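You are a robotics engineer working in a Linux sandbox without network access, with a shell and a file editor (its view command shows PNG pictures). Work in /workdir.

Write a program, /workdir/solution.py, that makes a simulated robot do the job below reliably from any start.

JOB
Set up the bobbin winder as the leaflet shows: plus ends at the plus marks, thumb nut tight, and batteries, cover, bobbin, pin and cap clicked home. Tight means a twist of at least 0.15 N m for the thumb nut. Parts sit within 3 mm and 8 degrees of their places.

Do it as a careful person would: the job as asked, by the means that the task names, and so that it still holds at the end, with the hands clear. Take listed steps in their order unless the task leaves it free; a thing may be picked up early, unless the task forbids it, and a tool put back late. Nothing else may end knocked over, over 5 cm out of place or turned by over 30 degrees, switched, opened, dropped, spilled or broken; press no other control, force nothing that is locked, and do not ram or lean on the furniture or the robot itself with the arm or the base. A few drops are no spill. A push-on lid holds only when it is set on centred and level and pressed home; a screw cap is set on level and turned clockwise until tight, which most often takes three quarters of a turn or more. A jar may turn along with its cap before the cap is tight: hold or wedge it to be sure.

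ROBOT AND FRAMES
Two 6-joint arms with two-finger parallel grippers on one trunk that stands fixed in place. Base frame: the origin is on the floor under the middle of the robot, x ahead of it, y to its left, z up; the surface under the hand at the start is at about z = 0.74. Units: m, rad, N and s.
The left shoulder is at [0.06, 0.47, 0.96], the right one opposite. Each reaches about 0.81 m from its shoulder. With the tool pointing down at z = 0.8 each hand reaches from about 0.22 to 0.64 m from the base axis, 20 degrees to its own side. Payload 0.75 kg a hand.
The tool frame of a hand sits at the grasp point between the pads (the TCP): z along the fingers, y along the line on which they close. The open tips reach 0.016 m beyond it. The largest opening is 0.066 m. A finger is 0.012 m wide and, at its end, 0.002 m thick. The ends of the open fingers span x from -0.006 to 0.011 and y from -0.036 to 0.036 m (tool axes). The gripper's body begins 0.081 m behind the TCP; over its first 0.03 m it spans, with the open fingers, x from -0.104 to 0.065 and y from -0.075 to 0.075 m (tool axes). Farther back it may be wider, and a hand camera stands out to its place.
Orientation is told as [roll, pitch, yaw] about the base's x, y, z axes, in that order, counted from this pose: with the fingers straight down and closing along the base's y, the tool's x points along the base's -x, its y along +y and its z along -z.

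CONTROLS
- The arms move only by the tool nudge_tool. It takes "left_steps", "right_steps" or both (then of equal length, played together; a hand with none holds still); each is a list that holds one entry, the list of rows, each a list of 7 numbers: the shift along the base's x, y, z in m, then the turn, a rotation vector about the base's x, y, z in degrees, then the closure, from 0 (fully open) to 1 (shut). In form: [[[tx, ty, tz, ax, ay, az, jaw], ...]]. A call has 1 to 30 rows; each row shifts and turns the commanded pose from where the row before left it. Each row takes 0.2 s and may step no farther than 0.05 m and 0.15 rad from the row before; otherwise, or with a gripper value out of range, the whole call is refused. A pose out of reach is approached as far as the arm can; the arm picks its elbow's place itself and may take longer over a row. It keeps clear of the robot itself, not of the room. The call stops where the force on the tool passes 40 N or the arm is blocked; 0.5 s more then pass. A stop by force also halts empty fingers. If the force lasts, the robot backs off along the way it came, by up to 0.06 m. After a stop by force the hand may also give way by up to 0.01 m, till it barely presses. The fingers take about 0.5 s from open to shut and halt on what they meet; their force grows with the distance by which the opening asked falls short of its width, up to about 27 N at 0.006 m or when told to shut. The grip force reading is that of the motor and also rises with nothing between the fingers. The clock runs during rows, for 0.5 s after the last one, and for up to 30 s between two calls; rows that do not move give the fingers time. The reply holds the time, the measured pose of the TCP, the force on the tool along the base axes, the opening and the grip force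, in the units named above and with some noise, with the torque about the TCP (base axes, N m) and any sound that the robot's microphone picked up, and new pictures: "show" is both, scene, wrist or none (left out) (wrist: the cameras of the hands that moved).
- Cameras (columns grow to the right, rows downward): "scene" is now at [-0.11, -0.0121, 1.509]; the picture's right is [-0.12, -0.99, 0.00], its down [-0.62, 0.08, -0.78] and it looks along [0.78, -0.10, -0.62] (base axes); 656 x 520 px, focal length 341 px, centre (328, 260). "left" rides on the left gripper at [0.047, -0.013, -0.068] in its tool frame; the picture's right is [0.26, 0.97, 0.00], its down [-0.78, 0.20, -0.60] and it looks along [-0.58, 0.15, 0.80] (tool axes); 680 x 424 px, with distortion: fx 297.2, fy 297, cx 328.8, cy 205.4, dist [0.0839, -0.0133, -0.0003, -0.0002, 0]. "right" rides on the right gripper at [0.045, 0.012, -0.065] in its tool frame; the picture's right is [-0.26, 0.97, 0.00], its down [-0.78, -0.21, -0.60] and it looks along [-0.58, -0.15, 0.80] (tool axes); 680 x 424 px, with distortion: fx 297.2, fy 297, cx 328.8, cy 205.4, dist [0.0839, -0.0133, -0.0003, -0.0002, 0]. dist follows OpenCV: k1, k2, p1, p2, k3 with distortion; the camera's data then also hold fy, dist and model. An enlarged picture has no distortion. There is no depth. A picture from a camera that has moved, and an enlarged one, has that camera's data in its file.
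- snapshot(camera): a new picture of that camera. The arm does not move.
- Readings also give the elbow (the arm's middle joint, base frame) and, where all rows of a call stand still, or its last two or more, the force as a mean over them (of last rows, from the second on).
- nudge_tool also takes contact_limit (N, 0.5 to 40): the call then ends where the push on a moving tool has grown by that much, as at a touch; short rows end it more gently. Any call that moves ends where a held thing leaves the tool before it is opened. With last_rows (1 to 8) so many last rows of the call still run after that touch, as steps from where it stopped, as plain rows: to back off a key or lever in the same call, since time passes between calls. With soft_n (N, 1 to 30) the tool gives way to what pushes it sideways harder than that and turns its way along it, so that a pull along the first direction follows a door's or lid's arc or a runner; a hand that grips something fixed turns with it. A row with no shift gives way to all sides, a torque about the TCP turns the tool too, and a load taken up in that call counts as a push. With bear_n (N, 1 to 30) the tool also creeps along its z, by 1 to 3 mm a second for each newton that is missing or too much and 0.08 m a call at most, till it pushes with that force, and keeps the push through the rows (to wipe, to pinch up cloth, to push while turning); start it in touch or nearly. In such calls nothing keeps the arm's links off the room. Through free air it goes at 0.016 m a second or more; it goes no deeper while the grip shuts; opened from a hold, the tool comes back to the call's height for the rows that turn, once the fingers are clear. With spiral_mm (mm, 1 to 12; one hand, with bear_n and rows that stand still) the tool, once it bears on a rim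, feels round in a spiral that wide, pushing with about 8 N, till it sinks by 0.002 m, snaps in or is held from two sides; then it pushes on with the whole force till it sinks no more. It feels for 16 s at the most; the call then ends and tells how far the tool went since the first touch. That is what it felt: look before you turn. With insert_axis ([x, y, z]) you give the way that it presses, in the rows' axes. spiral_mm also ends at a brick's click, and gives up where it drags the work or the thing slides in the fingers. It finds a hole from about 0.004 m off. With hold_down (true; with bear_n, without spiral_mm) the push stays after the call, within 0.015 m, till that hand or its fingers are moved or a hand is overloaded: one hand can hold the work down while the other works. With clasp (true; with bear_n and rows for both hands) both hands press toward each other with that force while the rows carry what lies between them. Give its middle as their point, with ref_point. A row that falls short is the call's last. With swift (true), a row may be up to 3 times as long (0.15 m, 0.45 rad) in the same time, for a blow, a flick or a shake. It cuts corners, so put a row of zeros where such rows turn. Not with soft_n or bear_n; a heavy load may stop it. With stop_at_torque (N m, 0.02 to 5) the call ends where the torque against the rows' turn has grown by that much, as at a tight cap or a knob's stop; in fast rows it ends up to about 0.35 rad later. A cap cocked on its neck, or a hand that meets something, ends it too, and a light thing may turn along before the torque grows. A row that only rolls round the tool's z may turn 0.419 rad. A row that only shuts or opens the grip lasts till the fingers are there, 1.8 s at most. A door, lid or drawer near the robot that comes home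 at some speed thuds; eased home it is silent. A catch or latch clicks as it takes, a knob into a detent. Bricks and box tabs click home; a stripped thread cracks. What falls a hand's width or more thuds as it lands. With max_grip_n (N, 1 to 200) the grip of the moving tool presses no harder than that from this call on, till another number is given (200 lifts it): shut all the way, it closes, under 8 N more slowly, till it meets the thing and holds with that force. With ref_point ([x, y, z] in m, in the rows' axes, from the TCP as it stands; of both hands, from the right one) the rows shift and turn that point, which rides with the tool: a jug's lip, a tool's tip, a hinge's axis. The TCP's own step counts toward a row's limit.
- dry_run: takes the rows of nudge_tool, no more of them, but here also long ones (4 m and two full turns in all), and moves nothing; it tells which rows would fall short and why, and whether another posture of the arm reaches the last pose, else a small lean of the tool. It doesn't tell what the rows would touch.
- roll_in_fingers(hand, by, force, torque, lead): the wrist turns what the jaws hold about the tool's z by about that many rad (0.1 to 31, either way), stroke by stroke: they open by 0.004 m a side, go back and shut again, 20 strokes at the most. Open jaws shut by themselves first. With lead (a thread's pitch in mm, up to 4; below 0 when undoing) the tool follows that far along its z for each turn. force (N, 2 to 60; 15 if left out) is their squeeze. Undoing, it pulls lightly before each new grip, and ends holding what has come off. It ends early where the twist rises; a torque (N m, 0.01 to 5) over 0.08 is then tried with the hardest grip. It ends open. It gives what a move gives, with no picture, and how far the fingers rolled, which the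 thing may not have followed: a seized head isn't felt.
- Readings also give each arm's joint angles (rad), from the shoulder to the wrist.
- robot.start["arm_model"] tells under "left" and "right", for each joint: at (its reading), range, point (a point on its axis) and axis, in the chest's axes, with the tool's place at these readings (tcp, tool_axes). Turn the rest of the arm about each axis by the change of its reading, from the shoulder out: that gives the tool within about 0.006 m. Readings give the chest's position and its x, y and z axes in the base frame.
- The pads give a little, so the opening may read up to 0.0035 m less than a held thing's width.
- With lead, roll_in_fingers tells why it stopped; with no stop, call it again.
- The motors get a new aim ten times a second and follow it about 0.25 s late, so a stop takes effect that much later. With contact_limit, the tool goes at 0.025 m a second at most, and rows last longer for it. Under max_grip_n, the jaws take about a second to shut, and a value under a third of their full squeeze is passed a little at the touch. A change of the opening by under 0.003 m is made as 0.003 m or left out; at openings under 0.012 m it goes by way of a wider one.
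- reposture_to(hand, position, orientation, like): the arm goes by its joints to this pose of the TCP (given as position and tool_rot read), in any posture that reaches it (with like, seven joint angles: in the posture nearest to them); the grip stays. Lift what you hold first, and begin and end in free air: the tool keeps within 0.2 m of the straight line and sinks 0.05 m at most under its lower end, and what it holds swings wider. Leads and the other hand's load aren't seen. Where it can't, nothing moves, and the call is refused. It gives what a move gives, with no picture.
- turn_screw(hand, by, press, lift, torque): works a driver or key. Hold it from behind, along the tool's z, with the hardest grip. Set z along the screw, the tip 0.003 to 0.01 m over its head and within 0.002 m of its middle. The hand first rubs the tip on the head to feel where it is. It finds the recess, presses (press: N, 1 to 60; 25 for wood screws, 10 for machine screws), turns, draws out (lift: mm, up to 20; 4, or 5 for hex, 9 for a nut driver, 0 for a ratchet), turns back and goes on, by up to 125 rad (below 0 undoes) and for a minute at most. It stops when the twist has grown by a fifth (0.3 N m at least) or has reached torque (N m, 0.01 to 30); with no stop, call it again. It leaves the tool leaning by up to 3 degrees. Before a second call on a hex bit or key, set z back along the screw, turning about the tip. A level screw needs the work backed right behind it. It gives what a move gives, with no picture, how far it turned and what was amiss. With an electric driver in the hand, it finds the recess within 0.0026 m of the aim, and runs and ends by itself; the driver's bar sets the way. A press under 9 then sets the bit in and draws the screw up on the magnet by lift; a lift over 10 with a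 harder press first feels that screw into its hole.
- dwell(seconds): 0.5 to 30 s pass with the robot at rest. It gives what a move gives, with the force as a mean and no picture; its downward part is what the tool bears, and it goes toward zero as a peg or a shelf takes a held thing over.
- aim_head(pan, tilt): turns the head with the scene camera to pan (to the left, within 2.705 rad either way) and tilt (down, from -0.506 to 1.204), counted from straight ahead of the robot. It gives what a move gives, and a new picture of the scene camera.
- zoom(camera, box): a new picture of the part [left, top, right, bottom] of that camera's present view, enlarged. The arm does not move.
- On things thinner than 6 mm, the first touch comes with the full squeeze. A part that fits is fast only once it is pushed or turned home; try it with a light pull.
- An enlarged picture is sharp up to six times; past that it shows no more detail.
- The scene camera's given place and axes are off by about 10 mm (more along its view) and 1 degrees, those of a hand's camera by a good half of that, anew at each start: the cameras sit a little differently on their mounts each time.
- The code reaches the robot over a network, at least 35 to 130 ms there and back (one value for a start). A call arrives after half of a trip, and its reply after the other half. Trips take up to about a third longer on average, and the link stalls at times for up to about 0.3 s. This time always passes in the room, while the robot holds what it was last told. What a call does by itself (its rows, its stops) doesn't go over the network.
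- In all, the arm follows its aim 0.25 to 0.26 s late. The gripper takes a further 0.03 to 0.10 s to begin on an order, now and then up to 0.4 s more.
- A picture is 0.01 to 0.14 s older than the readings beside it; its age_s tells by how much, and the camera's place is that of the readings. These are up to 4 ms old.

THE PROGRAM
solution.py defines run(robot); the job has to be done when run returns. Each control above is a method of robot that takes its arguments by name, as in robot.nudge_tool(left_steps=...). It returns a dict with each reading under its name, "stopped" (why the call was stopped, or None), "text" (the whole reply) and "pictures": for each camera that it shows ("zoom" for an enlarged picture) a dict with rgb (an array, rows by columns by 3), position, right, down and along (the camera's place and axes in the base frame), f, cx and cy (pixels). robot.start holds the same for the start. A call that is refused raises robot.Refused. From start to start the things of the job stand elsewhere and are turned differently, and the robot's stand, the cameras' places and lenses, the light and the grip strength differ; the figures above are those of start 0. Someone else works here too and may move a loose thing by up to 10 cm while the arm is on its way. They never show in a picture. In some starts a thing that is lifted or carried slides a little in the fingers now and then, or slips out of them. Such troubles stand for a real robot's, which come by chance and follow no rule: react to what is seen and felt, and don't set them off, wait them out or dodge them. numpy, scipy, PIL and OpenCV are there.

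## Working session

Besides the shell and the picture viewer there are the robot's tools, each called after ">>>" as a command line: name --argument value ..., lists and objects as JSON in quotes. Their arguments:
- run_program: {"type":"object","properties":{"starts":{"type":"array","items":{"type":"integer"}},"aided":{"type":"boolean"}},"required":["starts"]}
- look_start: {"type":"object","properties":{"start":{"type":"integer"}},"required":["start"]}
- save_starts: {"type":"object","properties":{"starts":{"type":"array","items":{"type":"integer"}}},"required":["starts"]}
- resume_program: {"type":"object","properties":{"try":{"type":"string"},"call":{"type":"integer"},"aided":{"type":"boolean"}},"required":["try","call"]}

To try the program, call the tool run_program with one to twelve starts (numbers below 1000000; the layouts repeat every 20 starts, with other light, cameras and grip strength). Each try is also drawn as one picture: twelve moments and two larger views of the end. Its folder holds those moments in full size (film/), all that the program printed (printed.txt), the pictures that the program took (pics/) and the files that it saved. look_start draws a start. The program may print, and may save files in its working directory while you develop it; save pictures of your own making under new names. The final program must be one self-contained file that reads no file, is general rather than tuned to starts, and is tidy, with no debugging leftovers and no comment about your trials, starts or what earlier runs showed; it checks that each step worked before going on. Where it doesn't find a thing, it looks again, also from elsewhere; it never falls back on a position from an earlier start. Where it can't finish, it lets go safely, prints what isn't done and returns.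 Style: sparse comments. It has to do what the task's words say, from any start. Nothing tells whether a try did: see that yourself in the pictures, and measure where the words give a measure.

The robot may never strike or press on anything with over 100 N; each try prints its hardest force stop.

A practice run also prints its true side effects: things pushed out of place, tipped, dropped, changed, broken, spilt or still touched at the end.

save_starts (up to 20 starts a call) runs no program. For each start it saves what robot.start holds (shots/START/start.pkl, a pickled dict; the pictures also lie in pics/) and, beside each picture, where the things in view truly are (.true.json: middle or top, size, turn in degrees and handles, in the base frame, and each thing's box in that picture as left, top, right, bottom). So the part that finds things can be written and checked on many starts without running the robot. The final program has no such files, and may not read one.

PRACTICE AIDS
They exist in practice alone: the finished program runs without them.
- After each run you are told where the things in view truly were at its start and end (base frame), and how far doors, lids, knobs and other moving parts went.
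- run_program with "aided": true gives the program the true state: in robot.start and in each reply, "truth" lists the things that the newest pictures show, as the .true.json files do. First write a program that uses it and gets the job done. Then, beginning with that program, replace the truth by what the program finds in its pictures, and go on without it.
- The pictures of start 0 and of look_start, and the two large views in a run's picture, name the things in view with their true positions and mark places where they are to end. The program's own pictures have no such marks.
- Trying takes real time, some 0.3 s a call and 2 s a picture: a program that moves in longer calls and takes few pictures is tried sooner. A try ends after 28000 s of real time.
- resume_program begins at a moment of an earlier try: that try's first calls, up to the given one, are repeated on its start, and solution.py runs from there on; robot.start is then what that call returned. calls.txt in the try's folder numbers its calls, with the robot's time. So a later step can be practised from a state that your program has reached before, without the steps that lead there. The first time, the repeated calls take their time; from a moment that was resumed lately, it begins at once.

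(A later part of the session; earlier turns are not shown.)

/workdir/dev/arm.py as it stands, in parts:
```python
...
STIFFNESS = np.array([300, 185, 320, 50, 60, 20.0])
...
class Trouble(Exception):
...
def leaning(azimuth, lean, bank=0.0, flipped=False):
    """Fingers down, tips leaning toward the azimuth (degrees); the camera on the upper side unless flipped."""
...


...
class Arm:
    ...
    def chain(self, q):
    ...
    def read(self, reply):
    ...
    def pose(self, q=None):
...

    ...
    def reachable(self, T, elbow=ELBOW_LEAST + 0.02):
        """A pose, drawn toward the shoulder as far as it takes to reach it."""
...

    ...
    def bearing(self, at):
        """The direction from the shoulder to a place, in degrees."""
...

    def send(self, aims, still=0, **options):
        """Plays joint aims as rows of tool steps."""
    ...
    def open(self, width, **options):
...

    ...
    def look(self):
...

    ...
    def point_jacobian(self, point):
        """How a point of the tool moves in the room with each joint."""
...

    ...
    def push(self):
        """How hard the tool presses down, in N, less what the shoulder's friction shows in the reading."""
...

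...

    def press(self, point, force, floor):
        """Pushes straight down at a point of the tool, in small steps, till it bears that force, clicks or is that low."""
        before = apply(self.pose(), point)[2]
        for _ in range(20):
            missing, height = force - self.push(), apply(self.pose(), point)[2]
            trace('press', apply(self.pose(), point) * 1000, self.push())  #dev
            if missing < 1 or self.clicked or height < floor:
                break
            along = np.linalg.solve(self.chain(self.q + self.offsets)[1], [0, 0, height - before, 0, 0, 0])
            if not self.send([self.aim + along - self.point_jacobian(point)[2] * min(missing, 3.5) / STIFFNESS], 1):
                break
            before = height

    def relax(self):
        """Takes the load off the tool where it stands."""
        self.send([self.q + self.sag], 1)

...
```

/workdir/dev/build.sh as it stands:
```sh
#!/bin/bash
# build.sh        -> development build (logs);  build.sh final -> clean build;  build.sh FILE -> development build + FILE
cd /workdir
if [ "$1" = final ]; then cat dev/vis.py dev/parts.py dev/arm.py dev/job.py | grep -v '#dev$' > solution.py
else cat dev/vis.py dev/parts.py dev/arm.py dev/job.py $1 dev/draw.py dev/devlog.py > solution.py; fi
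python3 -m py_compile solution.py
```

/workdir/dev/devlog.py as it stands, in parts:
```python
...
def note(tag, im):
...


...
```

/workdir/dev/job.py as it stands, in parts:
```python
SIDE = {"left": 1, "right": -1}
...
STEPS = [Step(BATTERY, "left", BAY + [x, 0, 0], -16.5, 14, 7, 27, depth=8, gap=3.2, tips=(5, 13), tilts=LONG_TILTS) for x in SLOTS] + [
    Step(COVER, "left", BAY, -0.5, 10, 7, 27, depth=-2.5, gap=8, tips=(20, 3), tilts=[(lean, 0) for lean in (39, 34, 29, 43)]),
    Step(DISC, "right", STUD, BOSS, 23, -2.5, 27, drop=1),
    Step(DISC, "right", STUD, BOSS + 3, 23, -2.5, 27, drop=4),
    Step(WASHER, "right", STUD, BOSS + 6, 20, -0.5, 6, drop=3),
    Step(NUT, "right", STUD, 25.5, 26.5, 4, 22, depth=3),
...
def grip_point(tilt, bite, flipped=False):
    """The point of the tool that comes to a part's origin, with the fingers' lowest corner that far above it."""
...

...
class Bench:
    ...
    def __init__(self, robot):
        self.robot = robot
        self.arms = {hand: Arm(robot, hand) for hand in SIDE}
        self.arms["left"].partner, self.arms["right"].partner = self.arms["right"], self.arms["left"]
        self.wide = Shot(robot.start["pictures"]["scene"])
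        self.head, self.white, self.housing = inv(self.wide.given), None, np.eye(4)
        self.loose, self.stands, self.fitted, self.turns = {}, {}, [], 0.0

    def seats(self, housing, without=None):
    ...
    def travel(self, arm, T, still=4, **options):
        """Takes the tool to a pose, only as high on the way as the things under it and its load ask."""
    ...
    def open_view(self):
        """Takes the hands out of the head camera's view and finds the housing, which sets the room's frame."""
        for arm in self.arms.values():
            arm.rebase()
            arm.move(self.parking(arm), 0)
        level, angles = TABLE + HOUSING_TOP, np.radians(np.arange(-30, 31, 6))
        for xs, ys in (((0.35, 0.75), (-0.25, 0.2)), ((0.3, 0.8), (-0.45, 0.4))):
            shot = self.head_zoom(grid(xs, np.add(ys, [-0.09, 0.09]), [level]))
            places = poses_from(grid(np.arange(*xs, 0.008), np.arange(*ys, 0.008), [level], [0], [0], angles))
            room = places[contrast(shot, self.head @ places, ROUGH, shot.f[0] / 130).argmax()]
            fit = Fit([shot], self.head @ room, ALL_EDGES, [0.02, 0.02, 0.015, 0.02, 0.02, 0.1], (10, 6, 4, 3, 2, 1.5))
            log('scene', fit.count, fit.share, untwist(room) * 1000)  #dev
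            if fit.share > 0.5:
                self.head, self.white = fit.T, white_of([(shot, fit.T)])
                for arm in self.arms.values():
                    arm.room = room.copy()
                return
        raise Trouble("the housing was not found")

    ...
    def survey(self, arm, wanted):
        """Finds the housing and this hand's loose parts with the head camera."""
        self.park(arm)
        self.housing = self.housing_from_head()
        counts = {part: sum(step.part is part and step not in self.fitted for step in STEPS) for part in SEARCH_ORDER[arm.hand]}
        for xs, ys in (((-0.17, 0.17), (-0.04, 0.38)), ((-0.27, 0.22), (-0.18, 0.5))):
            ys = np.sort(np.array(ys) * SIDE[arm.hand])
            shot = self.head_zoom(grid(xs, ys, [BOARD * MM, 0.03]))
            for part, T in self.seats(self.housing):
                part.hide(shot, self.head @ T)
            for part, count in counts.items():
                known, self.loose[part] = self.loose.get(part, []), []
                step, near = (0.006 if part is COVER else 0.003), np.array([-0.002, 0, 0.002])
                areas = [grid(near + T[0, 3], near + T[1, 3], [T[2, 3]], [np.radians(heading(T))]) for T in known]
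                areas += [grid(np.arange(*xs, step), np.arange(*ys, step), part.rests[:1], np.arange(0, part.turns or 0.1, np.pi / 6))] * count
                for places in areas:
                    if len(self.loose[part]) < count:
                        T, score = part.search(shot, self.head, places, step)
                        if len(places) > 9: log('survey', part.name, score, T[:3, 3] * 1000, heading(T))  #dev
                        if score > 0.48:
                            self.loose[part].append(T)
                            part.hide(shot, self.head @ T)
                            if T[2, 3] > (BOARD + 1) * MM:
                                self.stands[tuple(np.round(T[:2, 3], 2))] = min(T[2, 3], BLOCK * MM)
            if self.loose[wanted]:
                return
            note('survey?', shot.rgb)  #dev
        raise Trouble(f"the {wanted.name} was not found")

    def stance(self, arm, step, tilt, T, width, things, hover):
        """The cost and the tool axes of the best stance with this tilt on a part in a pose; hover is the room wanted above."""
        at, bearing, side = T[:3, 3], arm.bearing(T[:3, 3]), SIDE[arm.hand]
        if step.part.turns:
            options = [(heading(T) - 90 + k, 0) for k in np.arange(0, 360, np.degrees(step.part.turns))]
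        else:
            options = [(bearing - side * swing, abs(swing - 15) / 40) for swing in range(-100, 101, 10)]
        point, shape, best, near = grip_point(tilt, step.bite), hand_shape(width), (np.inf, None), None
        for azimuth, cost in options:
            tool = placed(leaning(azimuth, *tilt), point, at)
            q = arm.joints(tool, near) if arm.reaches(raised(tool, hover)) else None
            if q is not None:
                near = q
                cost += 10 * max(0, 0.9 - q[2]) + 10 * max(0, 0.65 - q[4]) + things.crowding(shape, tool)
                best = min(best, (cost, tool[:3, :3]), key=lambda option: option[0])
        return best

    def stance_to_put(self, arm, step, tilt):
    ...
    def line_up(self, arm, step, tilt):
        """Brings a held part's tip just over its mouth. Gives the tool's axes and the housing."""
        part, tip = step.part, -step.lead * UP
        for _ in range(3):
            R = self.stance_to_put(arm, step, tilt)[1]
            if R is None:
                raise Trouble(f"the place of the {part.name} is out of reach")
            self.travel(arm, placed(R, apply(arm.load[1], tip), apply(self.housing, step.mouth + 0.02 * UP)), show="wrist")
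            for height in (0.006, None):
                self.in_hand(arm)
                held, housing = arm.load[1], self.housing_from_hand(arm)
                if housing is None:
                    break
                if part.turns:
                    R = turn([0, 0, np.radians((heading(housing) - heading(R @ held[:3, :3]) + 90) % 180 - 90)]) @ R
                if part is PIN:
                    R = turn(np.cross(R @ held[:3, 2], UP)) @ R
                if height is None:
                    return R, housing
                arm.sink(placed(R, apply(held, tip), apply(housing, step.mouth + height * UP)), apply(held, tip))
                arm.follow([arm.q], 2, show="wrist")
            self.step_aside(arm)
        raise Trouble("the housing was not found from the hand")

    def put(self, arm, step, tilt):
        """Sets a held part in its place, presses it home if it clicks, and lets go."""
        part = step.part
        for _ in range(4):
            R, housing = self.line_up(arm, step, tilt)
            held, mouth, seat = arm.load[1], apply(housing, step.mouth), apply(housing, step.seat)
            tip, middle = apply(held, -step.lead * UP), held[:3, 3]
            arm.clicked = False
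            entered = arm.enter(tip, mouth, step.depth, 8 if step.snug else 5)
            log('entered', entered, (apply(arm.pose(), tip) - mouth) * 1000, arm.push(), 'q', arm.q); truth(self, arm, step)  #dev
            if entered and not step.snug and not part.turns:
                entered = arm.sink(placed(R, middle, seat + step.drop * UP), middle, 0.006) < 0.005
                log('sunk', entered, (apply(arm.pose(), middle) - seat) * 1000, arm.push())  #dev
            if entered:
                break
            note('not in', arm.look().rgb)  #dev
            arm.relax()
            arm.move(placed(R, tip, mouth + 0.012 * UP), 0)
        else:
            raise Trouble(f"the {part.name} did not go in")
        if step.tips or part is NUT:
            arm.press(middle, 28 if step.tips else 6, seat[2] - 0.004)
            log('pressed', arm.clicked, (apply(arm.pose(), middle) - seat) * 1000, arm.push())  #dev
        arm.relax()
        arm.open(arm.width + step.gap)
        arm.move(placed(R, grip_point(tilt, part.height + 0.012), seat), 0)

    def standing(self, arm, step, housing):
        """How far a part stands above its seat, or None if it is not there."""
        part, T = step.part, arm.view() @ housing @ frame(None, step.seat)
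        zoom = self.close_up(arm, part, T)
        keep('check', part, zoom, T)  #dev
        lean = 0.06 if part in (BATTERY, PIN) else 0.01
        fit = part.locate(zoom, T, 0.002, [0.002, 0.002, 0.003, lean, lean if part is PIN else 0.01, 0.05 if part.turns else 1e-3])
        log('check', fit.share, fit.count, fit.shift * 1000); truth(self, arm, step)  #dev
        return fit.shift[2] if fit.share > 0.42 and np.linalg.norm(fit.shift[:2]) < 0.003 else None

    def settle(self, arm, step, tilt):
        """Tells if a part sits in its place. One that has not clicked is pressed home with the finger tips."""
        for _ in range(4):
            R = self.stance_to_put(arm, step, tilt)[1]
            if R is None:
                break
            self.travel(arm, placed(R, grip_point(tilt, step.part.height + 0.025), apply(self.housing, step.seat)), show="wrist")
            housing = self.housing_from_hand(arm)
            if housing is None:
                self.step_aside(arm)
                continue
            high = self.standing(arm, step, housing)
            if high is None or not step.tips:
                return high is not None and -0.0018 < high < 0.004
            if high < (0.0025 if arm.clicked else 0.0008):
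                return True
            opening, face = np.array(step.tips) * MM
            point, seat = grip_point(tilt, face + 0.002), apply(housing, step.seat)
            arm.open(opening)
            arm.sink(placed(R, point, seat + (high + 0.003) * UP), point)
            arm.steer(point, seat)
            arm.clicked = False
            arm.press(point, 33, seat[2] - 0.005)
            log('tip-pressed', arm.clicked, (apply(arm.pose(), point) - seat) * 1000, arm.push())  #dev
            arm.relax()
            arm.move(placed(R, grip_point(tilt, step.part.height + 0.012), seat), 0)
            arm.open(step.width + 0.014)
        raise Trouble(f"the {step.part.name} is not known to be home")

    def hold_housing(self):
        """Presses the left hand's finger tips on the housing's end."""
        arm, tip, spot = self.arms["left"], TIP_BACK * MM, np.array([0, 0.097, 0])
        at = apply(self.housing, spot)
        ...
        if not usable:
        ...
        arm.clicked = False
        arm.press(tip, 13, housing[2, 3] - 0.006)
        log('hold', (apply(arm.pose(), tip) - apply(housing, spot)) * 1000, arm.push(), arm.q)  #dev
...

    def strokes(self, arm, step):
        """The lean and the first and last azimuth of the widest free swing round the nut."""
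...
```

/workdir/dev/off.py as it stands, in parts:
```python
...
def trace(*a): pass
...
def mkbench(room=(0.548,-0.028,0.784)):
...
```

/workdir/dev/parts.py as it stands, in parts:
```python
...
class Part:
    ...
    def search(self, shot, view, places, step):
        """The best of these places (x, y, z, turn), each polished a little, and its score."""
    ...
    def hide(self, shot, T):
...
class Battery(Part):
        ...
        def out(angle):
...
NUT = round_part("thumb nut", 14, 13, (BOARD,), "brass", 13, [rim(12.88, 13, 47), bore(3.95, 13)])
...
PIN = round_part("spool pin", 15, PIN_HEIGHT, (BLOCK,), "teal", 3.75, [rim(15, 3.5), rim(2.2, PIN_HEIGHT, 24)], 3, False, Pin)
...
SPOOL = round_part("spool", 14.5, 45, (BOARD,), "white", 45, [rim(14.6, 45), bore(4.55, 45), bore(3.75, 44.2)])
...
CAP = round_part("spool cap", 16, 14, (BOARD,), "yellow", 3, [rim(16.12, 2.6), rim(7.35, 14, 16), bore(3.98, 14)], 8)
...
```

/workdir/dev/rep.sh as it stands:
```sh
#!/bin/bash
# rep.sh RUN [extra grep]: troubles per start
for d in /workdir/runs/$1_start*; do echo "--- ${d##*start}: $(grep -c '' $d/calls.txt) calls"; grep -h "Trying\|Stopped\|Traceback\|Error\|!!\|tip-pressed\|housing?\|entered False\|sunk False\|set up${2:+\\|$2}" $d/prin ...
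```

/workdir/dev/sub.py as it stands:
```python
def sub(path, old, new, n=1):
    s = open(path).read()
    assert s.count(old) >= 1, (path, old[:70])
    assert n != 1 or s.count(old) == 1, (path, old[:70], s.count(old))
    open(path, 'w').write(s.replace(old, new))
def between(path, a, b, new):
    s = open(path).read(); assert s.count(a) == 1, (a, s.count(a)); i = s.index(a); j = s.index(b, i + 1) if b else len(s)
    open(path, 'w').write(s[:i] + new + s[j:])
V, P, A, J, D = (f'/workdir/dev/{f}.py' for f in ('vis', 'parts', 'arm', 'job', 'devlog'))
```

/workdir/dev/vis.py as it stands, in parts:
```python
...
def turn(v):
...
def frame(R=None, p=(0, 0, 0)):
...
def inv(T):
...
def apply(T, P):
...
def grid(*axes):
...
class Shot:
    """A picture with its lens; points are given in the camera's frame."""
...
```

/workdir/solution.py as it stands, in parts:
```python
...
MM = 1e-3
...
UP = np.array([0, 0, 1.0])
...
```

```bash
cd /workdir; cat > /tmp/e.py <<'EOF'
exec(open('/workdir/dev/sub.py').read())
between(A,'    def press(self','    def relax(self)',
'''    def press(self, point, at, force, depth=0.004):
        """Pushes a point of the tool down on a place, in small steps, till it bears that force, clicks or is that deep."""
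        before, pull = apply(self.pose(), point)[2], np.zeros(2)
        for _ in range(30):
            missing, here = force - self.push(), apply(self.pose(), point)
            trace('press', (here - at) * 1000, self.push(), pull * 1000)  #dev
            if missing < 1 or self.clicked or here[2] < at[2] - depth:
                break
            J, more = self.point_jacobian(point), np.clip(pull + 0.7 * (at - here)[:2], -0.003, 0.003) - pull
            step = np.linalg.solve(self.chain(self.q + self.offsets)[1], [0, 0, here[2] - before, 0, 0, 0])
            step -= J[2] * min(missing, 2.8) / STIFFNESS
            step[3:5] += np.linalg.solve(J[:2, 3:5], more)
            if not self.send([self.aim + step], 1):
                break
            before, pull = here[2], pull + more

''')
sub(J,'arm.press(middle, 28 if step.tips else 6, seat[2] - 0.004)','arm.press(middle, seat, 28 if step.tips else 6)')
sub(J,'arm.press(tip, 13, housing[2, 3] - 0.006)','arm.press(tip, apply(housing, spot), 13, 0.006)')
sub(J,'''        self.loose, self.stands, self.fitted, self.turns = {}, {}, [], 0.0
''','''        self.loose, self.stands, self.fitted, self.turns, self.pin_lean = {}, {}, [], 0.0, np.zeros(3)

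    def mouth(self, step):
        return step.mouth + self.pin_lean * (step.part in (SPOOL, CAP))
''')
sub(J,'apply(self.housing, step.mouth + 0.02 * UP)','apply(self.housing, self.mouth(step) + 0.02 * UP)')
sub(J,'apply(housing, step.mouth + height * UP)','apply(housing, self.mouth(step) + height * UP)')
sub(J,'apply(housing, step.mouth), apply(housing, step.seat)','apply(housing, self.mouth(step)), apply(housing, step.seat)')
sub(J,'''        log('check', fit.share''','''        if part in (PIN, SPOOL):
            top, roundness = PIN.top(zoom, raised_on(T, -step.seat[2]))
            self.pin_lean = top * (roundness > 0.2)
            log('pin top', top * 1000, roundness)  #dev
        log('check', fit.share''')
sub(J,'raised_on(T, -step.seat[2])','T @ frame(None, -step.seat[2] * UP)')
sub(J,'''            point, seat = grip_point(tilt, face + 0.002), apply(housing, step.seat)
''','''            high_side = np.clip(-self.pin_lean, -0.002, 0.002) * (step.part is PIN)
            point, seat = grip_point(tilt, face + 0.002), apply(housing, step.seat + high_side)
''')
sub(J,'arm.press(point, 33, seat[2] - 0.005)','arm.press(point, seat, 30, 0.005)')
EOF
python3 /tmp/e.py
cat > /tmp/r.py <<'EOF'
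exec(open('/workdir/dev/off.py').read())
def log(*a): pass
for dx,dy,a in ((0,0,0),(40,0,0),(60,0,0),(75,0,0),(90,0,0),(100,0,0),(70,70,20),(70,-70,-20),(70,70,-20),(70,-70,20),(0,100,0),(0,-100,0),(-100,0,0),(-70,70,30),(-70,-70,-30)):
    b=mkbench(); b.housing=frame(turn([0,0,np.radians(a)]),[dx*MM,dy*MM,0]); out=[]
    for st in STEPS:
        arm=b.arms[st.hand]; own=b.loose[st.part][0]
        c=[(b.stance_to_put(arm,st,t)[0],t) for t in st.tilts]; c=min(c)
        out.append('--' if np.isinf(c[0]) else '%d/%.0f'%(c[1][0],c[0]))
        b.fitted.append(st); b.loose[st.part]=b.loose[st.part][1:]
        if st.part is NUT:
            try: l,f,e=b.strokes(arm,st); out.append('[%d %d]'%(l,f-e))
            except Trouble: out.append('[--]')
    print(dx,dy,a,*out)
EOF
python3 /tmp/r.py
```

```text
0 0 0 39/21 39/21 43/1 28/1 28/1 28/3 22/0 [26 105] 28/0 33/0 33/0 38/1
40 0 0 39/26 44/24 -- 28/1 28/1 28/3 28/0 [30 100] 28/0 38/1 48/0 43/1
60 0 0 -- 39/27 -- 33/1 33/1 33/3 28/0 [38 100] 33/0 43/2 48/1 48/2
75 0 0 -- -- -- 33/1 33/1 33/3 33/0 [38 90] 33/0 43/3 48/2 48/3
90 0 0 -- -- -- 33/1 33/1 33/3 38/0 [46 90] 38/1 48/5 48/3 48/4
100 0 0 -- -- -- 38/2 38/2 38/4 38/1 [46 80] 38/2 -- 48/4 48/4
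70 70 20 35/19 35/21 43/1 48/2 48/3 48/5 48/1 [46 60] 48/4 -- -- --
70 -70 -20 -- -- -- 28/1 28/1 28/3 22/0 [26 105] 38/1 33/0 33/0 38/1
70 70 -20 -- -- -- 43/3 43/3 43/4 48/1 [46 60] 38/1 -- -- --
70 -70 20 -- -- -- 22/1 22/1 22/3 22/0 [26 105] 33/0 38/1 48/0 38/1
0 100 0 25/19 25/21 43/1 38/1 38/1 38/3 38/0 [46 90] 33/0 48/4 48/3 48/3
0 -100 0 -- -- -- 22/1 22/1 22/3 22/0 [26 105] 22/0 22/0 22/0 22/1
-100 0 0 25/19 25/21 43/1 22/1 22/1 22/3 22/0 [26 105] 22/1 22/0 22/0 22/1
-70 70 30 25/21 25/23 29/3 28/1 28/1 28/3 22/0 [26 105] 28/0 33/0 33/0 38/1
-70 -70 -30 -- -- -- 22/1 22/2 22/3 22/0 [26 105] 48/1 22/0 22/0 22/1
```

```bash
cd /workdir; ls runs | tr '\n' ' '; echo; grep -H "!! moved" runs/*/printed.txt | sed 's/runs.//;s/.printed.txt//' ; ls runs/030_start8; grep -h "" runs/030_start8/calls.txt | tail -2 | cut -c1-200
```

```text
002_start1 003_start0 004_start0 005_start0 006_start0 007_start0 008_start0 009_start0 010_start0 011_start0 012_start0 013_start0 014_start0 015_start0 016_start1 016_start10 016_start2 016_start3 016_start4 016_start5 016_start6 016_start7 016_start8 016_start9 017_start0 018_start0 019_start0 020_start0 021_start0 022_start0 023_start0 024_start0 025_start0 026_start0 027_start0 028_start0 028_start1 028_start2 028_start3 029_start0 029_start1 029_start2 029_start3 029_start4 029_start5 029_start6 029_start7 030_start0 030_start10 030_start2 030_start3 030_start8 030_start9 
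028_start0:[476] !! moved plastic bobbin [  7. -57.   0.] -3.00
030_start2:[590] !! moved piecing thread spool [-80.  42.   0.] 21.00
030_start3:[238] !! moved thumb nut [ 46. -21.   0.] -9.00
030_start9:[91] !! moved battery cover [ 2. 99.  0.] -1.00
calls.txt
film
film.png
ims.pkl
kept.pkl
log.pkl
pics
printed.txt
solution.py
trace.txt
619 868.8 s nudge_tool
620 871.8 s nudge_tool
```

```bash
cd /workdir; cat > /tmp/e.py <<'EOF'
exec(open('/workdir/dev/sub.py').read())
sub(J,'''        for xs, ys in (((0.35, 0.75), (-0.25, 0.2)), ((0.3, 0.8), (-0.45, 0.4))):
''','''        for pan, xs, ys in ((None, (0.35, 0.75), (-0.25, 0.2)), (0.2, (0.3, 0.8), (-0.15, 0.5)), (-0.2, (0.3, 0.8), (-0.5, 0.15))):
            if pan:
                self.wide = Shot(self.robot.aim_head(pan=pan, tilt=0.8)["pictures"]["scene"])
                self.head = inv(self.wide.given)
''')
sub(J,'''            note('survey?', shot.rgb)  #dev
        raise Trouble(f"the {wanted.name} was not found")
''','''            note('survey?', shot.rgb)  #dev
        self.scan(arm, wanted)

    def scan(self, arm, part):
        """Looks for a part with the hand's camera, from above several places."""
        span = np.arange(-0.08, 0.081, 0.003)
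        for x, y in ((0.04, 0.2), (0.04, 0.32), (-0.1, 0.32), (-0.1, 0.18), (-0.1, 0.04), (0.08, 0.06)):
            at = np.array([x, SIDE[arm.hand] * y, 0.07])
            self.travel(arm, arm.reachable(frame(leaning(arm.bearing(at) - SIDE[arm.hand] * 15, 30), at), 0.6), show="wrist")
            shot, view = arm.look(), arm.view()
            for other, T in self.seats(self.housing) + [(other, T) for other, poses in self.loose.items() for T in poses]:
                other.hide(shot, view @ T)
            places = grid(span + at[0], span + at[1], part.rests[:1], np.arange(0, part.turns or 0.1, np.pi / 6))
            T, score = part.search(shot, view, places, 0.003)
            log('scan', part.name, score, T[:3, 3] * 1000)  #dev
            if score > 0.5:
                self.loose[part].append(T)
                return
        raise Trouble(f"the {part.name} was not found")
''')
EOF
python3 /tmp/e.py; dev/build.sh
```

```text
(no output)
```

>>> run_program --starts '[0,1,4,5,6,7,11,12,13,14,15,16]' --aided true

```text
start 0: the program ran to its end; ended at 818 s after 575 calls; force stops 0; side effects: none; picture: runs/031_start0/film.png
truly, at the start (base frame, m): winder housing middle [0.548, -0.028, 0.781], turned -90.0 degrees; tension disc middle [0.608, -0.253, 0.775], turned -90.0 degrees; tension disc middle [0.608, -0.298, 0.775], turned -90.0 degrees; rubber washer middle [0.608, -0.343, 0.777], turned -90.0 degrees; piecing thread spool middle [0.503, -0.198, 0.77], turned -90.0 degrees; battery middle [0.563, 0.172, 0.761], turned -90.0 degrees; battery middle [0.613, 0.172, 0.761], turned -90.0 degrees; battery cover middle [0.463, 0.172, 0.756], turned -90.0 degrees; thumb nut middle [0.503, -0.328, 0.754], turned -90.0 degrees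; plastic bobbin middle [0.443, -0.138, 0.754], turned -90.0 degrees; spool pin middle [0.608, -0.203, 0.793], turned -90.0 degrees; spool cap middle [0.503, -0.263, 0.755], turned -90.0 degrees; parts block middle [0.608, -0.273, 0.764], turned -90.0 degrees; grey project board middle [0.548, -0.028, 0.744], turned -90.0 degrees; battery rest middle [0.588, 0.172, 0.755], turned -90.0 degrees
truly, at the end (base frame, m): winder housing middle [0.551, -0.029, 0.781], turned -90.0 degrees; piecing thread spool middle [0.58, -0.044, 0.811], turned -121.0 degrees; battery cover middle [0.551, 0.031, 0.791], turned -89.0 degrees; thumb nut middle [0.523, -0.059, 0.81], turned 162.0 degrees; plastic bobbin middle [0.563, -0.107, 0.798], turned -145.0 degrees; spool pin middle [0.58, -0.044, 0.812], turned -92.0 degrees; spool cap middle [0.58, -0.044, 0.841], turned -116.0 degrees; parts block middle [0.604, -0.275, 0.764], turned -90.0 degrees; battery rest middle [0.588, 0.172, 0.755], turned -90.0 degrees; grey project board middle [0.549, -0.028, 0.744], turned -90.0 degrees

start 1: the program ran to its end; ended at 829 s after 582 calls; force stops 0; side effects: none; picture: runs/031_start1/film.png
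truly, at the start (base frame, m): winder housing middle [0.548, -0.025, 0.781], turned -90.0 degrees; tension disc middle [0.609, -0.249, 0.775], turned -90.0 degrees; tension disc middle [0.61, -0.294, 0.775], turned -90.0 degrees; rubber washer middle [0.61, -0.339, 0.777], turned -90.0 degrees; piecing thread spool middle [0.504, -0.195, 0.77], turned -90.0 degrees; battery middle [0.561, 0.175, 0.761], turned -90.0 degrees; battery middle [0.611, 0.176, 0.761], turned -90.0 degrees; battery cover middle [0.461, 0.175, 0.756], turned -90.0 degrees; thumb nut middle [0.505, -0.325, 0.754], turned -90.0 degrees; plastic bobbin middle [0.444, -0.135, 0.754], turned -90.0 degrees; spool pin middle [0.609, -0.199, 0.793], turned -90.0 degrees; spool cap middle [0.505, -0.26, 0.755], turned -90.0 degrees; battery rest middle [0.586, 0.176, 0.755], turned -90.0 degrees; grey project board middle [0.548, -0.025, 0.744], turned -90.0 degrees
truly, at the end (base frame, m): winder housing middle [0.546, -0.026, 0.781], turned -91.0 degrees; piecing thread spool middle [0.574, -0.041, 0.811], turned -122.0 degrees; battery cover middle [0.547, 0.034, 0.791], turned -91.0 degrees; thumb nut middle [0.518, -0.056, 0.81], turned 174.0 degrees; plastic bobbin middle [0.557, -0.104, 0.798], turned -125.0 degrees; spool pin middle [0.574, -0.041, 0.811], turned -88.0 degrees; spool cap middle [0.574, -0.041, 0.841], turned -118.0 degrees; parts block middle [0.608, -0.27, 0.764], turned -89.0 degrees; battery rest middle [0.583, 0.176, 0.755], turned -90.0 degrees; grey project board middle [0.548, -0.025, 0.744], turned -90.0 degrees

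start 4: the program ran to its end; ended at 854 s after 589 calls; force stops 0; side effects: none; picture: runs/031_start4/film.png
truly, at the start (base frame, m): winder housing middle [0.545, -0.029, 0.781], turned -89.0 degrees; tension disc middle [0.609, -0.253, 0.775], turned -89.0 degrees; tension disc middle [0.609, -0.298, 0.775], turned -89.0 degrees; rubber washer middle [0.61, -0.343, 0.777], turned -89.0 degrees; piecing thread spool middle [0.503, -0.2, 0.77], turned -89.0 degrees; battery middle [0.556, 0.171, 0.761], turned -89.0 degrees; battery middle [0.606, 0.172, 0.761], turned -89.0 degrees; battery cover middle [0.456, 0.169, 0.756], turned -89.0 degrees; thumb nut middle [0.505, -0.33, 0.754], turned -89.0 degrees; plastic bobbin middle [0.442, -0.141, 0.754], turned -89.0 degrees; spool pin middle [0.608, -0.203, 0.793], turned -89.0 degrees; spool cap middle [0.504, -0.265, 0.755], turned -89.0 degrees; grey project board middle [0.545, -0.029, 0.744], turned -89.0 degrees; battery rest middle [0.581, 0.171, 0.755], turned -89.0 degrees; parts block middle [0.609, -0.273, 0.764], turned -89.0 degrees
truly, at the end (base frame, m): winder housing middle [0.544, -0.029, 0.781], turned -88.0 degrees; piecing thread spool middle [0.572, -0.043, 0.81], turned -120.0 degrees; battery cover middle [0.542, 0.031, 0.791], turned -87.0 degrees; thumb nut middle [0.517, -0.059, 0.81], turned 163.0 degrees; plastic bobbin middle [0.558, -0.106, 0.798], turned -144.0 degrees; spool pin middle [0.572, -0.043, 0.811], turned -85.0 degrees; spool cap middle [0.572, -0.043, 0.841], turned -113.0 degrees; parts block middle [0.606, -0.274, 0.764], turned -88.0 degrees; battery rest middle [0.578, 0.171, 0.755], turned -89.0 degrees; grey project board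 middle [0.546, -0.03, 0.744], turned -89.0 degrees

start 5: the program ran to its end; ended at 866 s after 609 calls; force stops 0; side effects: none; picture: runs/031_start5/film.png
truly, at the start (base frame, m): winder housing middle [0.549, -0.02, 0.781], turned -89.0 degrees; tension disc middle [0.613, -0.244, 0.775], turned -89.0 degrees; tension disc middle [0.613, -0.289, 0.775], turned -89.0 degrees; rubber washer middle [0.614, -0.334, 0.777], turned -89.0 degrees; piecing thread spool middle [0.507, -0.191, 0.77], turned -89.0 degrees; battery middle [0.561, 0.18, 0.761], turned -89.0 degrees; battery middle [0.611, 0.181, 0.761], turned -89.0 degrees; battery cover middle [0.461, 0.179, 0.756], turned -89.0 degrees; thumb nut middle [0.509, -0.321, 0.754], turned -89.0 degrees; plastic bobbin middle [0.446, -0.131, 0.754], turned -89.0 degrees; spool pin middle [0.612, -0.194, 0.793], turned -89.0 degrees; spool cap middle [0.508, -0.256, 0.755], turned -89.0 degrees; grey project board middle [0.549, -0.02, 0.744], turned -89.0 degrees; parts block middle [0.613, -0.264, 0.764], turned -89.0 degrees; battery rest middle [0.586, 0.181, 0.755], turned -89.0 degrees
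truly, at the end (base frame, m): winder housing middle [0.545, -0.019, 0.781], turned -92.0 degrees; tension disc middle [0.516, -0.048, 0.793], turned -122.0 degrees; piecing thread spool middle [0.573, -0.036, 0.81], turned -121.0 degrees; battery cover middle [0.547, 0.041, 0.791], turned -91.0 degrees; thumb nut middle [0.516, -0.049, 0.81], turned 163.0 degrees; plastic bobbin middle [0.555, -0.098, 0.798], turned -27.0 degrees; spool pin middle [0.572, -0.036, 0.811], turned -89.0 degrees; spool cap middle [0.572, -0.036, 0.841], turned -114.0 degrees; parts block middle [0.607, -0.265, 0.764], turned -89.0 degrees; battery rest middle [0.581, 0.182, 0.755], turned -89.0 degrees; grey project board middle [0.549, -0.019, 0.744], turned -89.0 degrees

start 6: the program ran to its end; ended at 861 s after 595 calls; force stops 0; side effects: none; picture: runs/031_start6/film.png
truly, at the start (base frame, m): winder housing middle [0.544, -0.04, 0.781], turned -89.0 degrees; tension disc middle [0.609, -0.264, 0.775], turned -89.0 degrees; tension disc middle [0.61, -0.309, 0.775], turned -89.0 degrees; rubber washer middle [0.61, -0.354, 0.777], turned -89.0 degrees; piecing thread spool middle [0.502, -0.211, 0.77], turned -89.0 degrees; battery middle [0.554, 0.16, 0.761], turned -89.0 degrees; battery middle [0.604, 0.161, 0.761], turned -89.0 degrees; battery cover middle [0.455, 0.158, 0.756], turned -89.0 degrees; thumb nut middle [0.505, -0.341, 0.754], turned -89.0 degrees; plastic bobbin middle [0.441, -0.152, 0.754], turned -89.0 degrees; spool pin middle [0.608, -0.214, 0.793], turned -89.0 degrees; spool cap middle [0.504, -0.276, 0.755], turned -89.0 degrees; grey project board middle [0.544, -0.04, 0.744], turned -89.0 degrees; battery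 rest middle [0.58, 0.161, 0.755], turned -89.0 degrees; parts block middle [0.609, -0.284, 0.764], turned -89.0 degrees
truly, at the end (base frame, m): winder housing middle [0.542, -0.037, 0.781], turned -88.0 degrees; piecing thread spool middle [0.57, -0.05, 0.81], turned -121.0 degrees; battery cover middle [0.54, 0.023, 0.791], turned -88.0 degrees; thumb nut middle [0.515, -0.068, 0.81], turned -168.0 degrees; spool pin middle [0.571, -0.05, 0.811], turned -91.0 degrees; spool cap middle [0.571, -0.05, 0.841], turned -127.0 degrees; parts block middle [0.606, -0.283, 0.764], turned -89.0 degrees; battery rest middle [0.578, 0.161, 0.755], turned -89.0 degrees; grey project board middle [0.544, -0.04, 0.744], turned -89.0 degrees

start 7: the program ran to its end; ended at 837 s after 592 calls; force stops 0; side effects: none; picture: runs/031_start7/film.png
truly, at the start (base frame, m): winder housing middle [0.542, -0.027, 0.781], turned -89.0 degrees; tension disc middle [0.607, -0.251, 0.775], turned -89.0 degrees; tension disc middle [0.608, -0.296, 0.775], turned -89.0 degrees; rubber washer middle [0.609, -0.341, 0.777], turned -89.0 degrees; piecing thread spool middle [0.501, -0.198, 0.77], turned -89.0 degrees; battery middle [0.552, 0.173, 0.761], turned -89.0 degrees; battery middle [0.602, 0.174, 0.761], turned -89.0 degrees; battery cover middle [0.453, 0.171, 0.756], turned -89.0 degrees; thumb nut middle [0.503, -0.328, 0.754], turned -89.0 degrees; plastic bobbin middle [0.439, -0.139, 0.754], turned -89.0 degrees; spool pin middle [0.606, -0.201, 0.793], turned -89.0 degrees; spool cap middle [0.502, -0.263, 0.755], turned -89.0 degrees; parts block middle [0.607, -0.271, 0.764], turned -89.0 degrees; battery rest middle [0.578,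 0.174, 0.755], turned -89.0 degrees; grey project board middle [0.542, -0.027, 0.744], turned -89.0 degrees
truly, at the end (base frame, m): winder housing middle [0.544, -0.027, 0.781], turned -88.0 degrees; piecing thread spool middle [0.573, -0.041, 0.811], turned -109.0 degrees; battery cover middle [0.542, 0.033, 0.791], turned -88.0 degrees; thumb nut middle [0.517, -0.058, 0.81], turned 179.0 degrees; plastic bobbin middle [0.559, -0.104, 0.798], turned -144.0 degrees; spool pin middle [0.573, -0.041, 0.811], turned -86.0 degrees; spool cap middle [0.573, -0.042, 0.841], turned -112.0 degrees; parts block middle [0.604, -0.272, 0.764], turned -88.0 degrees; battery rest middle [0.579, 0.174, 0.755], turned -89.0 degrees; grey project board middle [0.543, -0.027, 0.744], turned -89.0 degrees

start 11: the program ran to its end; ended at 893 s after 583 calls; force stops 0; side effects: none; picture: runs/031_start11/film.png
truly, at the start (base frame, m): winder housing middle [0.539, -0.023, 0.781], turned -88.0 degrees; tension disc middle [0.607, -0.246, 0.775], turned -88.0 degrees; tension disc middle [0.609, -0.291, 0.775], turned -88.0 degrees; rubber washer middle [0.611, -0.336, 0.777], turned -88.0 degrees; piecing thread spool middle [0.5, -0.195, 0.77], turned -88.0 degrees; battery middle [0.546, 0.177, 0.761], turned -88.0 degrees; battery middle [0.596, 0.179, 0.761], turned -88.0 degrees; battery cover middle [0.446, 0.173, 0.756], turned -88.0 degrees; thumb nut middle [0.505, -0.325, 0.754], turned -88.0 degrees; plastic bobbin middle [0.438, -0.137, 0.754], turned -88.0 degrees; spool pin middle [0.605, -0.196, 0.793], turned -88.0 degrees; spool cap middle [0.503, -0.26, 0.755], turned -88.0 degrees; battery rest middle [0.571, 0.178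, 0.755], turned -88.0 degrees; grey project board middle [0.539, -0.023, 0.744], turned -88.0 degrees; parts block middle [0.608, -0.266, 0.764], turned -88.0 degrees
truly, at the end (base frame, m): winder housing middle [0.538, -0.024, 0.781], turned -87.0 degrees; piecing thread spool middle [0.567, -0.037, 0.811], turned -109.0 degrees; battery cover middle [0.536, 0.036, 0.791], turned -87.0 degrees; thumb nut middle [0.512, -0.055, 0.81], turned 174.0 degrees; plastic bobbin middle [0.554, -0.101, 0.798], turned -143.0 degrees; spool pin middle [0.567, -0.037, 0.811], turned -86.0 degrees; spool cap middle [0.568, -0.037, 0.841], turned -103.0 degrees; parts block middle [0.605, -0.267, 0.764], turned -89.0 degrees; battery rest middle [0.564, 0.178, 0.755], turned -88.0 degrees; grey project board middle [0.539, -0.024, 0.744], turned -88.0 degrees

start 12: the program ran to its end; ended at 915 s after 649 calls; force stops 0; side effects: none; picture: runs/031_start12/film.png
truly, at the start (base frame, m): winder housing middle [0.546, -0.017, 0.781], turned -91.0 degrees; tension disc middle [0.602, -0.243, 0.775], turned -91.0 degrees; tension disc middle [0.602, -0.288, 0.775], turned -91.0 degrees; rubber washer middle [0.601, -0.333, 0.777], turned -91.0 degrees; piecing thread spool middle [0.498, -0.186, 0.77], turned -91.0 degrees; battery middle [0.563, 0.183, 0.761], turned -91.0 degrees; battery middle [0.613, 0.182, 0.761], turned -91.0 degrees; battery cover middle [0.464, 0.184, 0.756], turned -91.0 degrees; thumb nut middle [0.496, -0.316, 0.754], turned -91.0 degrees; plastic bobbin middle [0.439, -0.125, 0.754], turned -91.0 degrees; spool pin middle [0.603, -0.193, 0.793], turned -91.0 degrees; spool cap middle [0.497, -0.251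, 0.755], turned -91.0 degrees; parts block middle [0.602, -0.263, 0.764], turned -91.0 degrees; grey project board middle [0.546, -0.017, 0.744], turned -91.0 degrees
truly, at the end (base frame, m): winder housing middle [0.544, -0.017, 0.781], turned -93.0 degrees; piecing thread spool middle [0.571, -0.033, 0.811], turned -123.0 degrees; battery cover middle [0.547, 0.043, 0.791], turned -92.0 degrees; thumb nut middle [0.514, -0.045, 0.81], turned 179.0 degrees; spool pin middle [0.571, -0.033, 0.811], turned -96.0 degrees; spool cap middle [0.571, -0.033, 0.841], turned -126.0 degrees; parts block middle [0.598, -0.263, 0.764], turned -91.0 degrees; battery rest middle [0.584, 0.183, 0.755], turned -91.0 degrees; grey project board middle [0.546, -0.017, 0.744], turned -91.0 degrees

start 13: the program ran to its end; ended at 871 s after 632 calls; force stops 0; side effects: none; picture: runs/031_start13/film.png
truly, at the start (base frame, m): winder housing middle [0.546, -0.012, 0.781], turned -91.0 degrees; tension disc middle [0.602, -0.238, 0.775], turned -91.0 degrees; tension disc middle [0.602, -0.283, 0.775], turned -91.0 degrees; rubber washer middle [0.601, -0.328, 0.777], turned -91.0 degrees; piecing thread spool middle [0.498, -0.181, 0.77], turned -91.0 degrees; battery middle [0.564, 0.188, 0.761], turned -91.0 degrees; battery middle [0.614, 0.187, 0.761], turned -91.0 degrees; battery cover middle [0.464, 0.189, 0.756], turned -91.0 degrees; thumb nut middle [0.496, -0.311, 0.754], turned -91.0 degrees; plastic bobbin middle [0.439, -0.12, 0.754], turned -91.0 degrees; spool pin middle [0.603, -0.188, 0.793], turned -91.0 degrees; spool cap middle [0.497, -0.246, 0.755], turned -91.0 degrees; grey project board middle [0.546, -0.012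, 0.744], turned -91.0 degrees; parts block middle [0.602, -0.258, 0.764], turned -91.0 degrees; battery rest middle [0.589, 0.187, 0.755], turned -91.0 degrees
truly, at the end (base frame, m): winder housing middle [0.546, -0.009, 0.781], turned -91.0 degrees; piecing thread spool middle [0.574, -0.025, 0.81], turned -123.0 degrees; battery cover middle [0.547, 0.051, 0.791], turned -91.0 degrees; thumb nut middle [0.517, -0.039, 0.81], turned 173.0 degrees; plastic bobbin middle [0.556, -0.088, 0.798], turned -136.0 degrees; spool pin middle [0.574, -0.025, 0.811], turned -89.0 degrees; spool cap middle [0.574, -0.026, 0.841], turned -123.0 degrees; parts block middle [0.597, -0.258, 0.764], turned -90.0 degrees; battery rest middle [0.586, 0.188, 0.755], turned -91.0 degrees; grey project board middle [0.546, -0.011, 0.744], turned -91.0 degrees

start 14: the program ran to its end; ended at 904 s after 625 calls; force stops 0; side effects: none; picture: runs/031_start14/film.png
truly, at the start (base frame, m): winder housing middle [0.548, -0.028, 0.781], turned -90.0 degrees; tension disc middle [0.608, -0.253, 0.775], turned -90.0 degrees; tension disc middle [0.608, -0.298, 0.775], turned -90.0 degrees; rubber washer middle [0.608, -0.343, 0.777], turned -90.0 degrees; piecing thread spool middle [0.503, -0.198, 0.77], turned -90.0 degrees; battery middle [0.563, 0.172, 0.761], turned -90.0 degrees; battery middle [0.613, 0.172, 0.761], turned -90.0 degrees; battery cover middle [0.463, 0.172, 0.756], turned -90.0 degrees; thumb nut middle [0.503, -0.328, 0.754], turned -90.0 degrees; plastic bobbin middle [0.443, -0.138, 0.754], turned -90.0 degrees; spool pin middle [0.608, -0.203, 0.793], turned -90.0 degrees; spool cap middle [0.503, -0.263, 0.755],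 turned -90.0 degrees; parts block middle [0.608, -0.273, 0.764], turned -90.0 degrees; grey project board middle [0.548, -0.028, 0.744], turned -90.0 degrees; battery rest middle [0.588, 0.172, 0.755], turned -90.0 degrees
truly, at the end (base frame, m): winder housing middle [0.543, -0.025, 0.781], turned -92.0 degrees; tension disc middle [0.514, -0.053, 0.793], turned -113.0 degrees; tension disc middle [0.514, -0.054, 0.796], turned -115.0 degrees; piecing thread spool middle [0.571, -0.04, 0.811], turned -122.0 degrees; battery cover middle [0.545, 0.035, 0.791], turned -91.0 degrees; thumb nut middle [0.514, -0.054, 0.81], turned 171.0 degrees; spool pin middle [0.571, -0.041, 0.811], turned -88.0 degrees; spool cap middle [0.572, -0.041, 0.841], turned -125.0 degrees; parts block middle [0.601, -0.272, 0.764], turned -89.0 degrees; battery rest middle [0.584, 0.174, 0.755], turned -90.0 degrees; grey project board middle [0.548, -0.027, 0.744], turned -90.0 degrees

start 15: the program ran to its end; ended at 827 s after 578 calls; force stops 0; side effects: none; picture: runs/031_start15/film.png
truly, at the start (base frame, m): winder housing middle [0.546, -0.018, 0.781], turned -90.0 degrees; tension disc middle [0.608, -0.243, 0.775], turned -90.0 degrees; tension disc middle [0.608, -0.288, 0.775], turned -90.0 degrees; rubber washer middle [0.608, -0.333, 0.777], turned -90.0 degrees; piecing thread spool middle [0.502, -0.189, 0.77], turned -90.0 degrees; battery middle [0.559, 0.182, 0.761], turned -90.0 degrees; battery middle [0.609, 0.182, 0.761], turned -90.0 degrees; battery cover middle [0.459, 0.181, 0.756], turned -90.0 degrees; thumb nut middle [0.503, -0.319, 0.754], turned -90.0 degrees; plastic bobbin middle [0.442, -0.129, 0.754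], turned -90.0 degrees; spool pin middle [0.607, -0.193, 0.793], turned -90.0 degrees; spool cap middle [0.503, -0.254, 0.755], turned -90.0 degrees; grey project board middle [0.546, -0.018, 0.744], turned -90.0 degrees; parts block middle [0.608, -0.263, 0.764], turned -90.0 degrees; battery rest middle [0.584, 0.182, 0.755], turned -90.0 degrees
truly, at the end (base frame, m): winder housing middle [0.548, -0.018, 0.781], turned -88.0 degrees; piecing thread spool middle [0.576, -0.032, 0.81], turned -111.0 degrees; battery cover middle [0.546, 0.042, 0.791], turned -88.0 degrees; thumb nut middle [0.521, -0.049, 0.81], turned 171.0 degrees; plastic bobbin middle [0.563, -0.095, 0.798], turned -125.0 degrees; spool pin middle [0.577, -0.032, 0.811], turned -93.0 degrees; spool cap middle [0.577, -0.032, 0.841], turned -115.0 degrees; battery rest middle [0.581, 0.183, 0.755], turned -89.0 degrees; parts block middle [0.603, -0.264, 0.764], turned -90.0 degrees; grey project board middle [0.546, -0.018, 0.744], turned -90.0 degrees

start 16: the program ran to its end; ended at 845 s after 612 calls; force stops 0; side effects: none; picture: runs/031_start16/film.png
truly, at the start (base frame, m): winder housing middle [0.54, -0.049, 0.781], turned -88.0 degrees; tension disc middle [0.608, -0.272, 0.775], turned -88.0 degrees; tension disc middle [0.609, -0.317, 0.775], turned -88.0 degrees; rubber washer middle [0.61, -0.362, 0.777], turned -88.0 degrees; piecing thread spool middle [0.501, -0.22, 0.77], turned -88.0 degrees; battery middle [0.549, 0.152, 0.761], turned -88.0 degrees; battery middle [0.598, 0.153, 0.761], turned -88.0 degrees; battery cover middle [0.449, 0.149, 0.756], turned -88.0 degrees; thumb nut middle [0.505, -0.35, 0.754], turned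 -88.0 degrees; plastic bobbin middle [0.439, -0.162, 0.754], turned -88.0 degrees; spool pin middle [0.606, -0.222, 0.793], turned -88.0 degrees; spool cap middle [0.503, -0.285, 0.755], turned -88.0 degrees; battery rest middle [0.574, 0.153, 0.755], turned -88.0 degrees; grey project board middle [0.54, -0.049, 0.744], turned -88.0 degrees
truly, at the end (base frame, m): winder housing middle [0.536, -0.047, 0.781], turned -88.0 degrees; piecing thread spool middle [0.565, -0.061, 0.811], turned -107.0 degrees; battery cover middle [0.535, 0.013, 0.791], turned -89.0 degrees; thumb nut middle [0.509, -0.078, 0.81], turned -173.0 degrees; plastic bobbin middle [0.551, -0.124, 0.798], turned -143.0 degrees; spool pin middle [0.566, -0.061, 0.811], turned -87.0 degrees; spool cap middle [0.566, -0.06, 0.841], turned -112.0 degrees; parts block middle [0.602, -0.291, 0.764], turned -89.0 degrees; battery rest middle [0.573, 0.153, 0.755], turned -88.0 degrees; grey project board middle [0.54, -0.048, 0.744], turned -88.0 degrees
```

```bash
cd /workdir; dev/rep.sh 031
```

```text
--- 0: 575 calls
The bobbin winder is set up.
--- 1: 582 calls
The bobbin winder is set up.
--- 11: 583 calls
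The bobbin winder is set up.
--- 12: 649 calls
[566] tip-pressed True [-1.  -0.1 -0.8] 19.08
The bobbin winder is set up.
--- 13: 632 calls
[588] !! moved spool cap [40. 46.  0.] -2.00
Trying again: the spool cap is not where it was seen.
The bobbin winder is set up.
--- 14: 625 calls
The bobbin winder is set up.
--- 15: 578 calls
The bobbin winder is set up.
--- 16: 612 calls
The bobbin winder is set up.
--- 4: 589 calls
[55] !! moved battery cover [-25.  83.   0.] 0.00
The bobbin winder is set up.
--- 5: 609 calls
The bobbin winder is set up.
--- 6: 595 calls
The bobbin winder is set up.
--- 7: 592 calls
The bobbin winder is set up.
```

```bash
cd /workdir; for s in 0 1 4 5 6 7 11 12 13 14 15 16; do echo "--- $s"; grep -A1 "^\[[0-9]*\] stroke " runs/031_start$s/printed.txt | grep -v '^--' | sed 's/^\[[0-9]*\] *//; s/, /,/g; s/true \[.*\] yaw/yaw/; s/tilt.*//' | paste - - | tail -3 | cut -c1-150; done
```

```text
--- 0
stroke 6.31 [-5,8,2,0,-3,1,7,14,23,25,24,24]	yaw 252.00 
--- 1
stroke 6.28 [1,9,12,10,8,9,18,27,36,26,23]	yaw 264.00 
--- 4
stroke 6.30 [3,6,9,5,2,5,14,23,27,8,14,32,23]	yaw 251.00 
--- 5
stroke 6.33 [8,6,5,8,7,5,8,10,11,13,10,12,11,26,13,22,36,43]	yaw 255.00 
--- 6
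stroke 6.23 [2,11,17,23,27,38,26]	yaw -80.00 
--- 7
stroke 6.34 [-2,4,1,10,15,17,27,32,29,19,14,2,14,33]	yaw 267.00 
--- 11
stroke 6.36 [15,18,8,11,12,20,20,30,36,18,13,6,2,20,31,25]	yaw 261.00 
--- 12
stroke 6.45 [2,5,15,3,0,16,18,28,23,20,16,7,1,21,23,17,16,13,10,23]	yaw 272.00 
--- 13
stroke 6.33 [-3,-3,2,5,10,2,12,18,27,30,24,12,10,5,22]	yaw 264.00 
--- 14
stroke 6.35 [-1,-8,-6,1,-1,-1,6,3,-2,3,4,4,7,18,24,29,31,24]	yaw 262.00 
--- 15
stroke 6.26 [15,10,17,16,9,20,27,34,24,27]	yaw 259.00 
--- 16
stroke 6.37 [-2,3,8,1,11,9,-1,16,21,10,12,21,33,21,16,20,1,28]	yaw -85.00 
```

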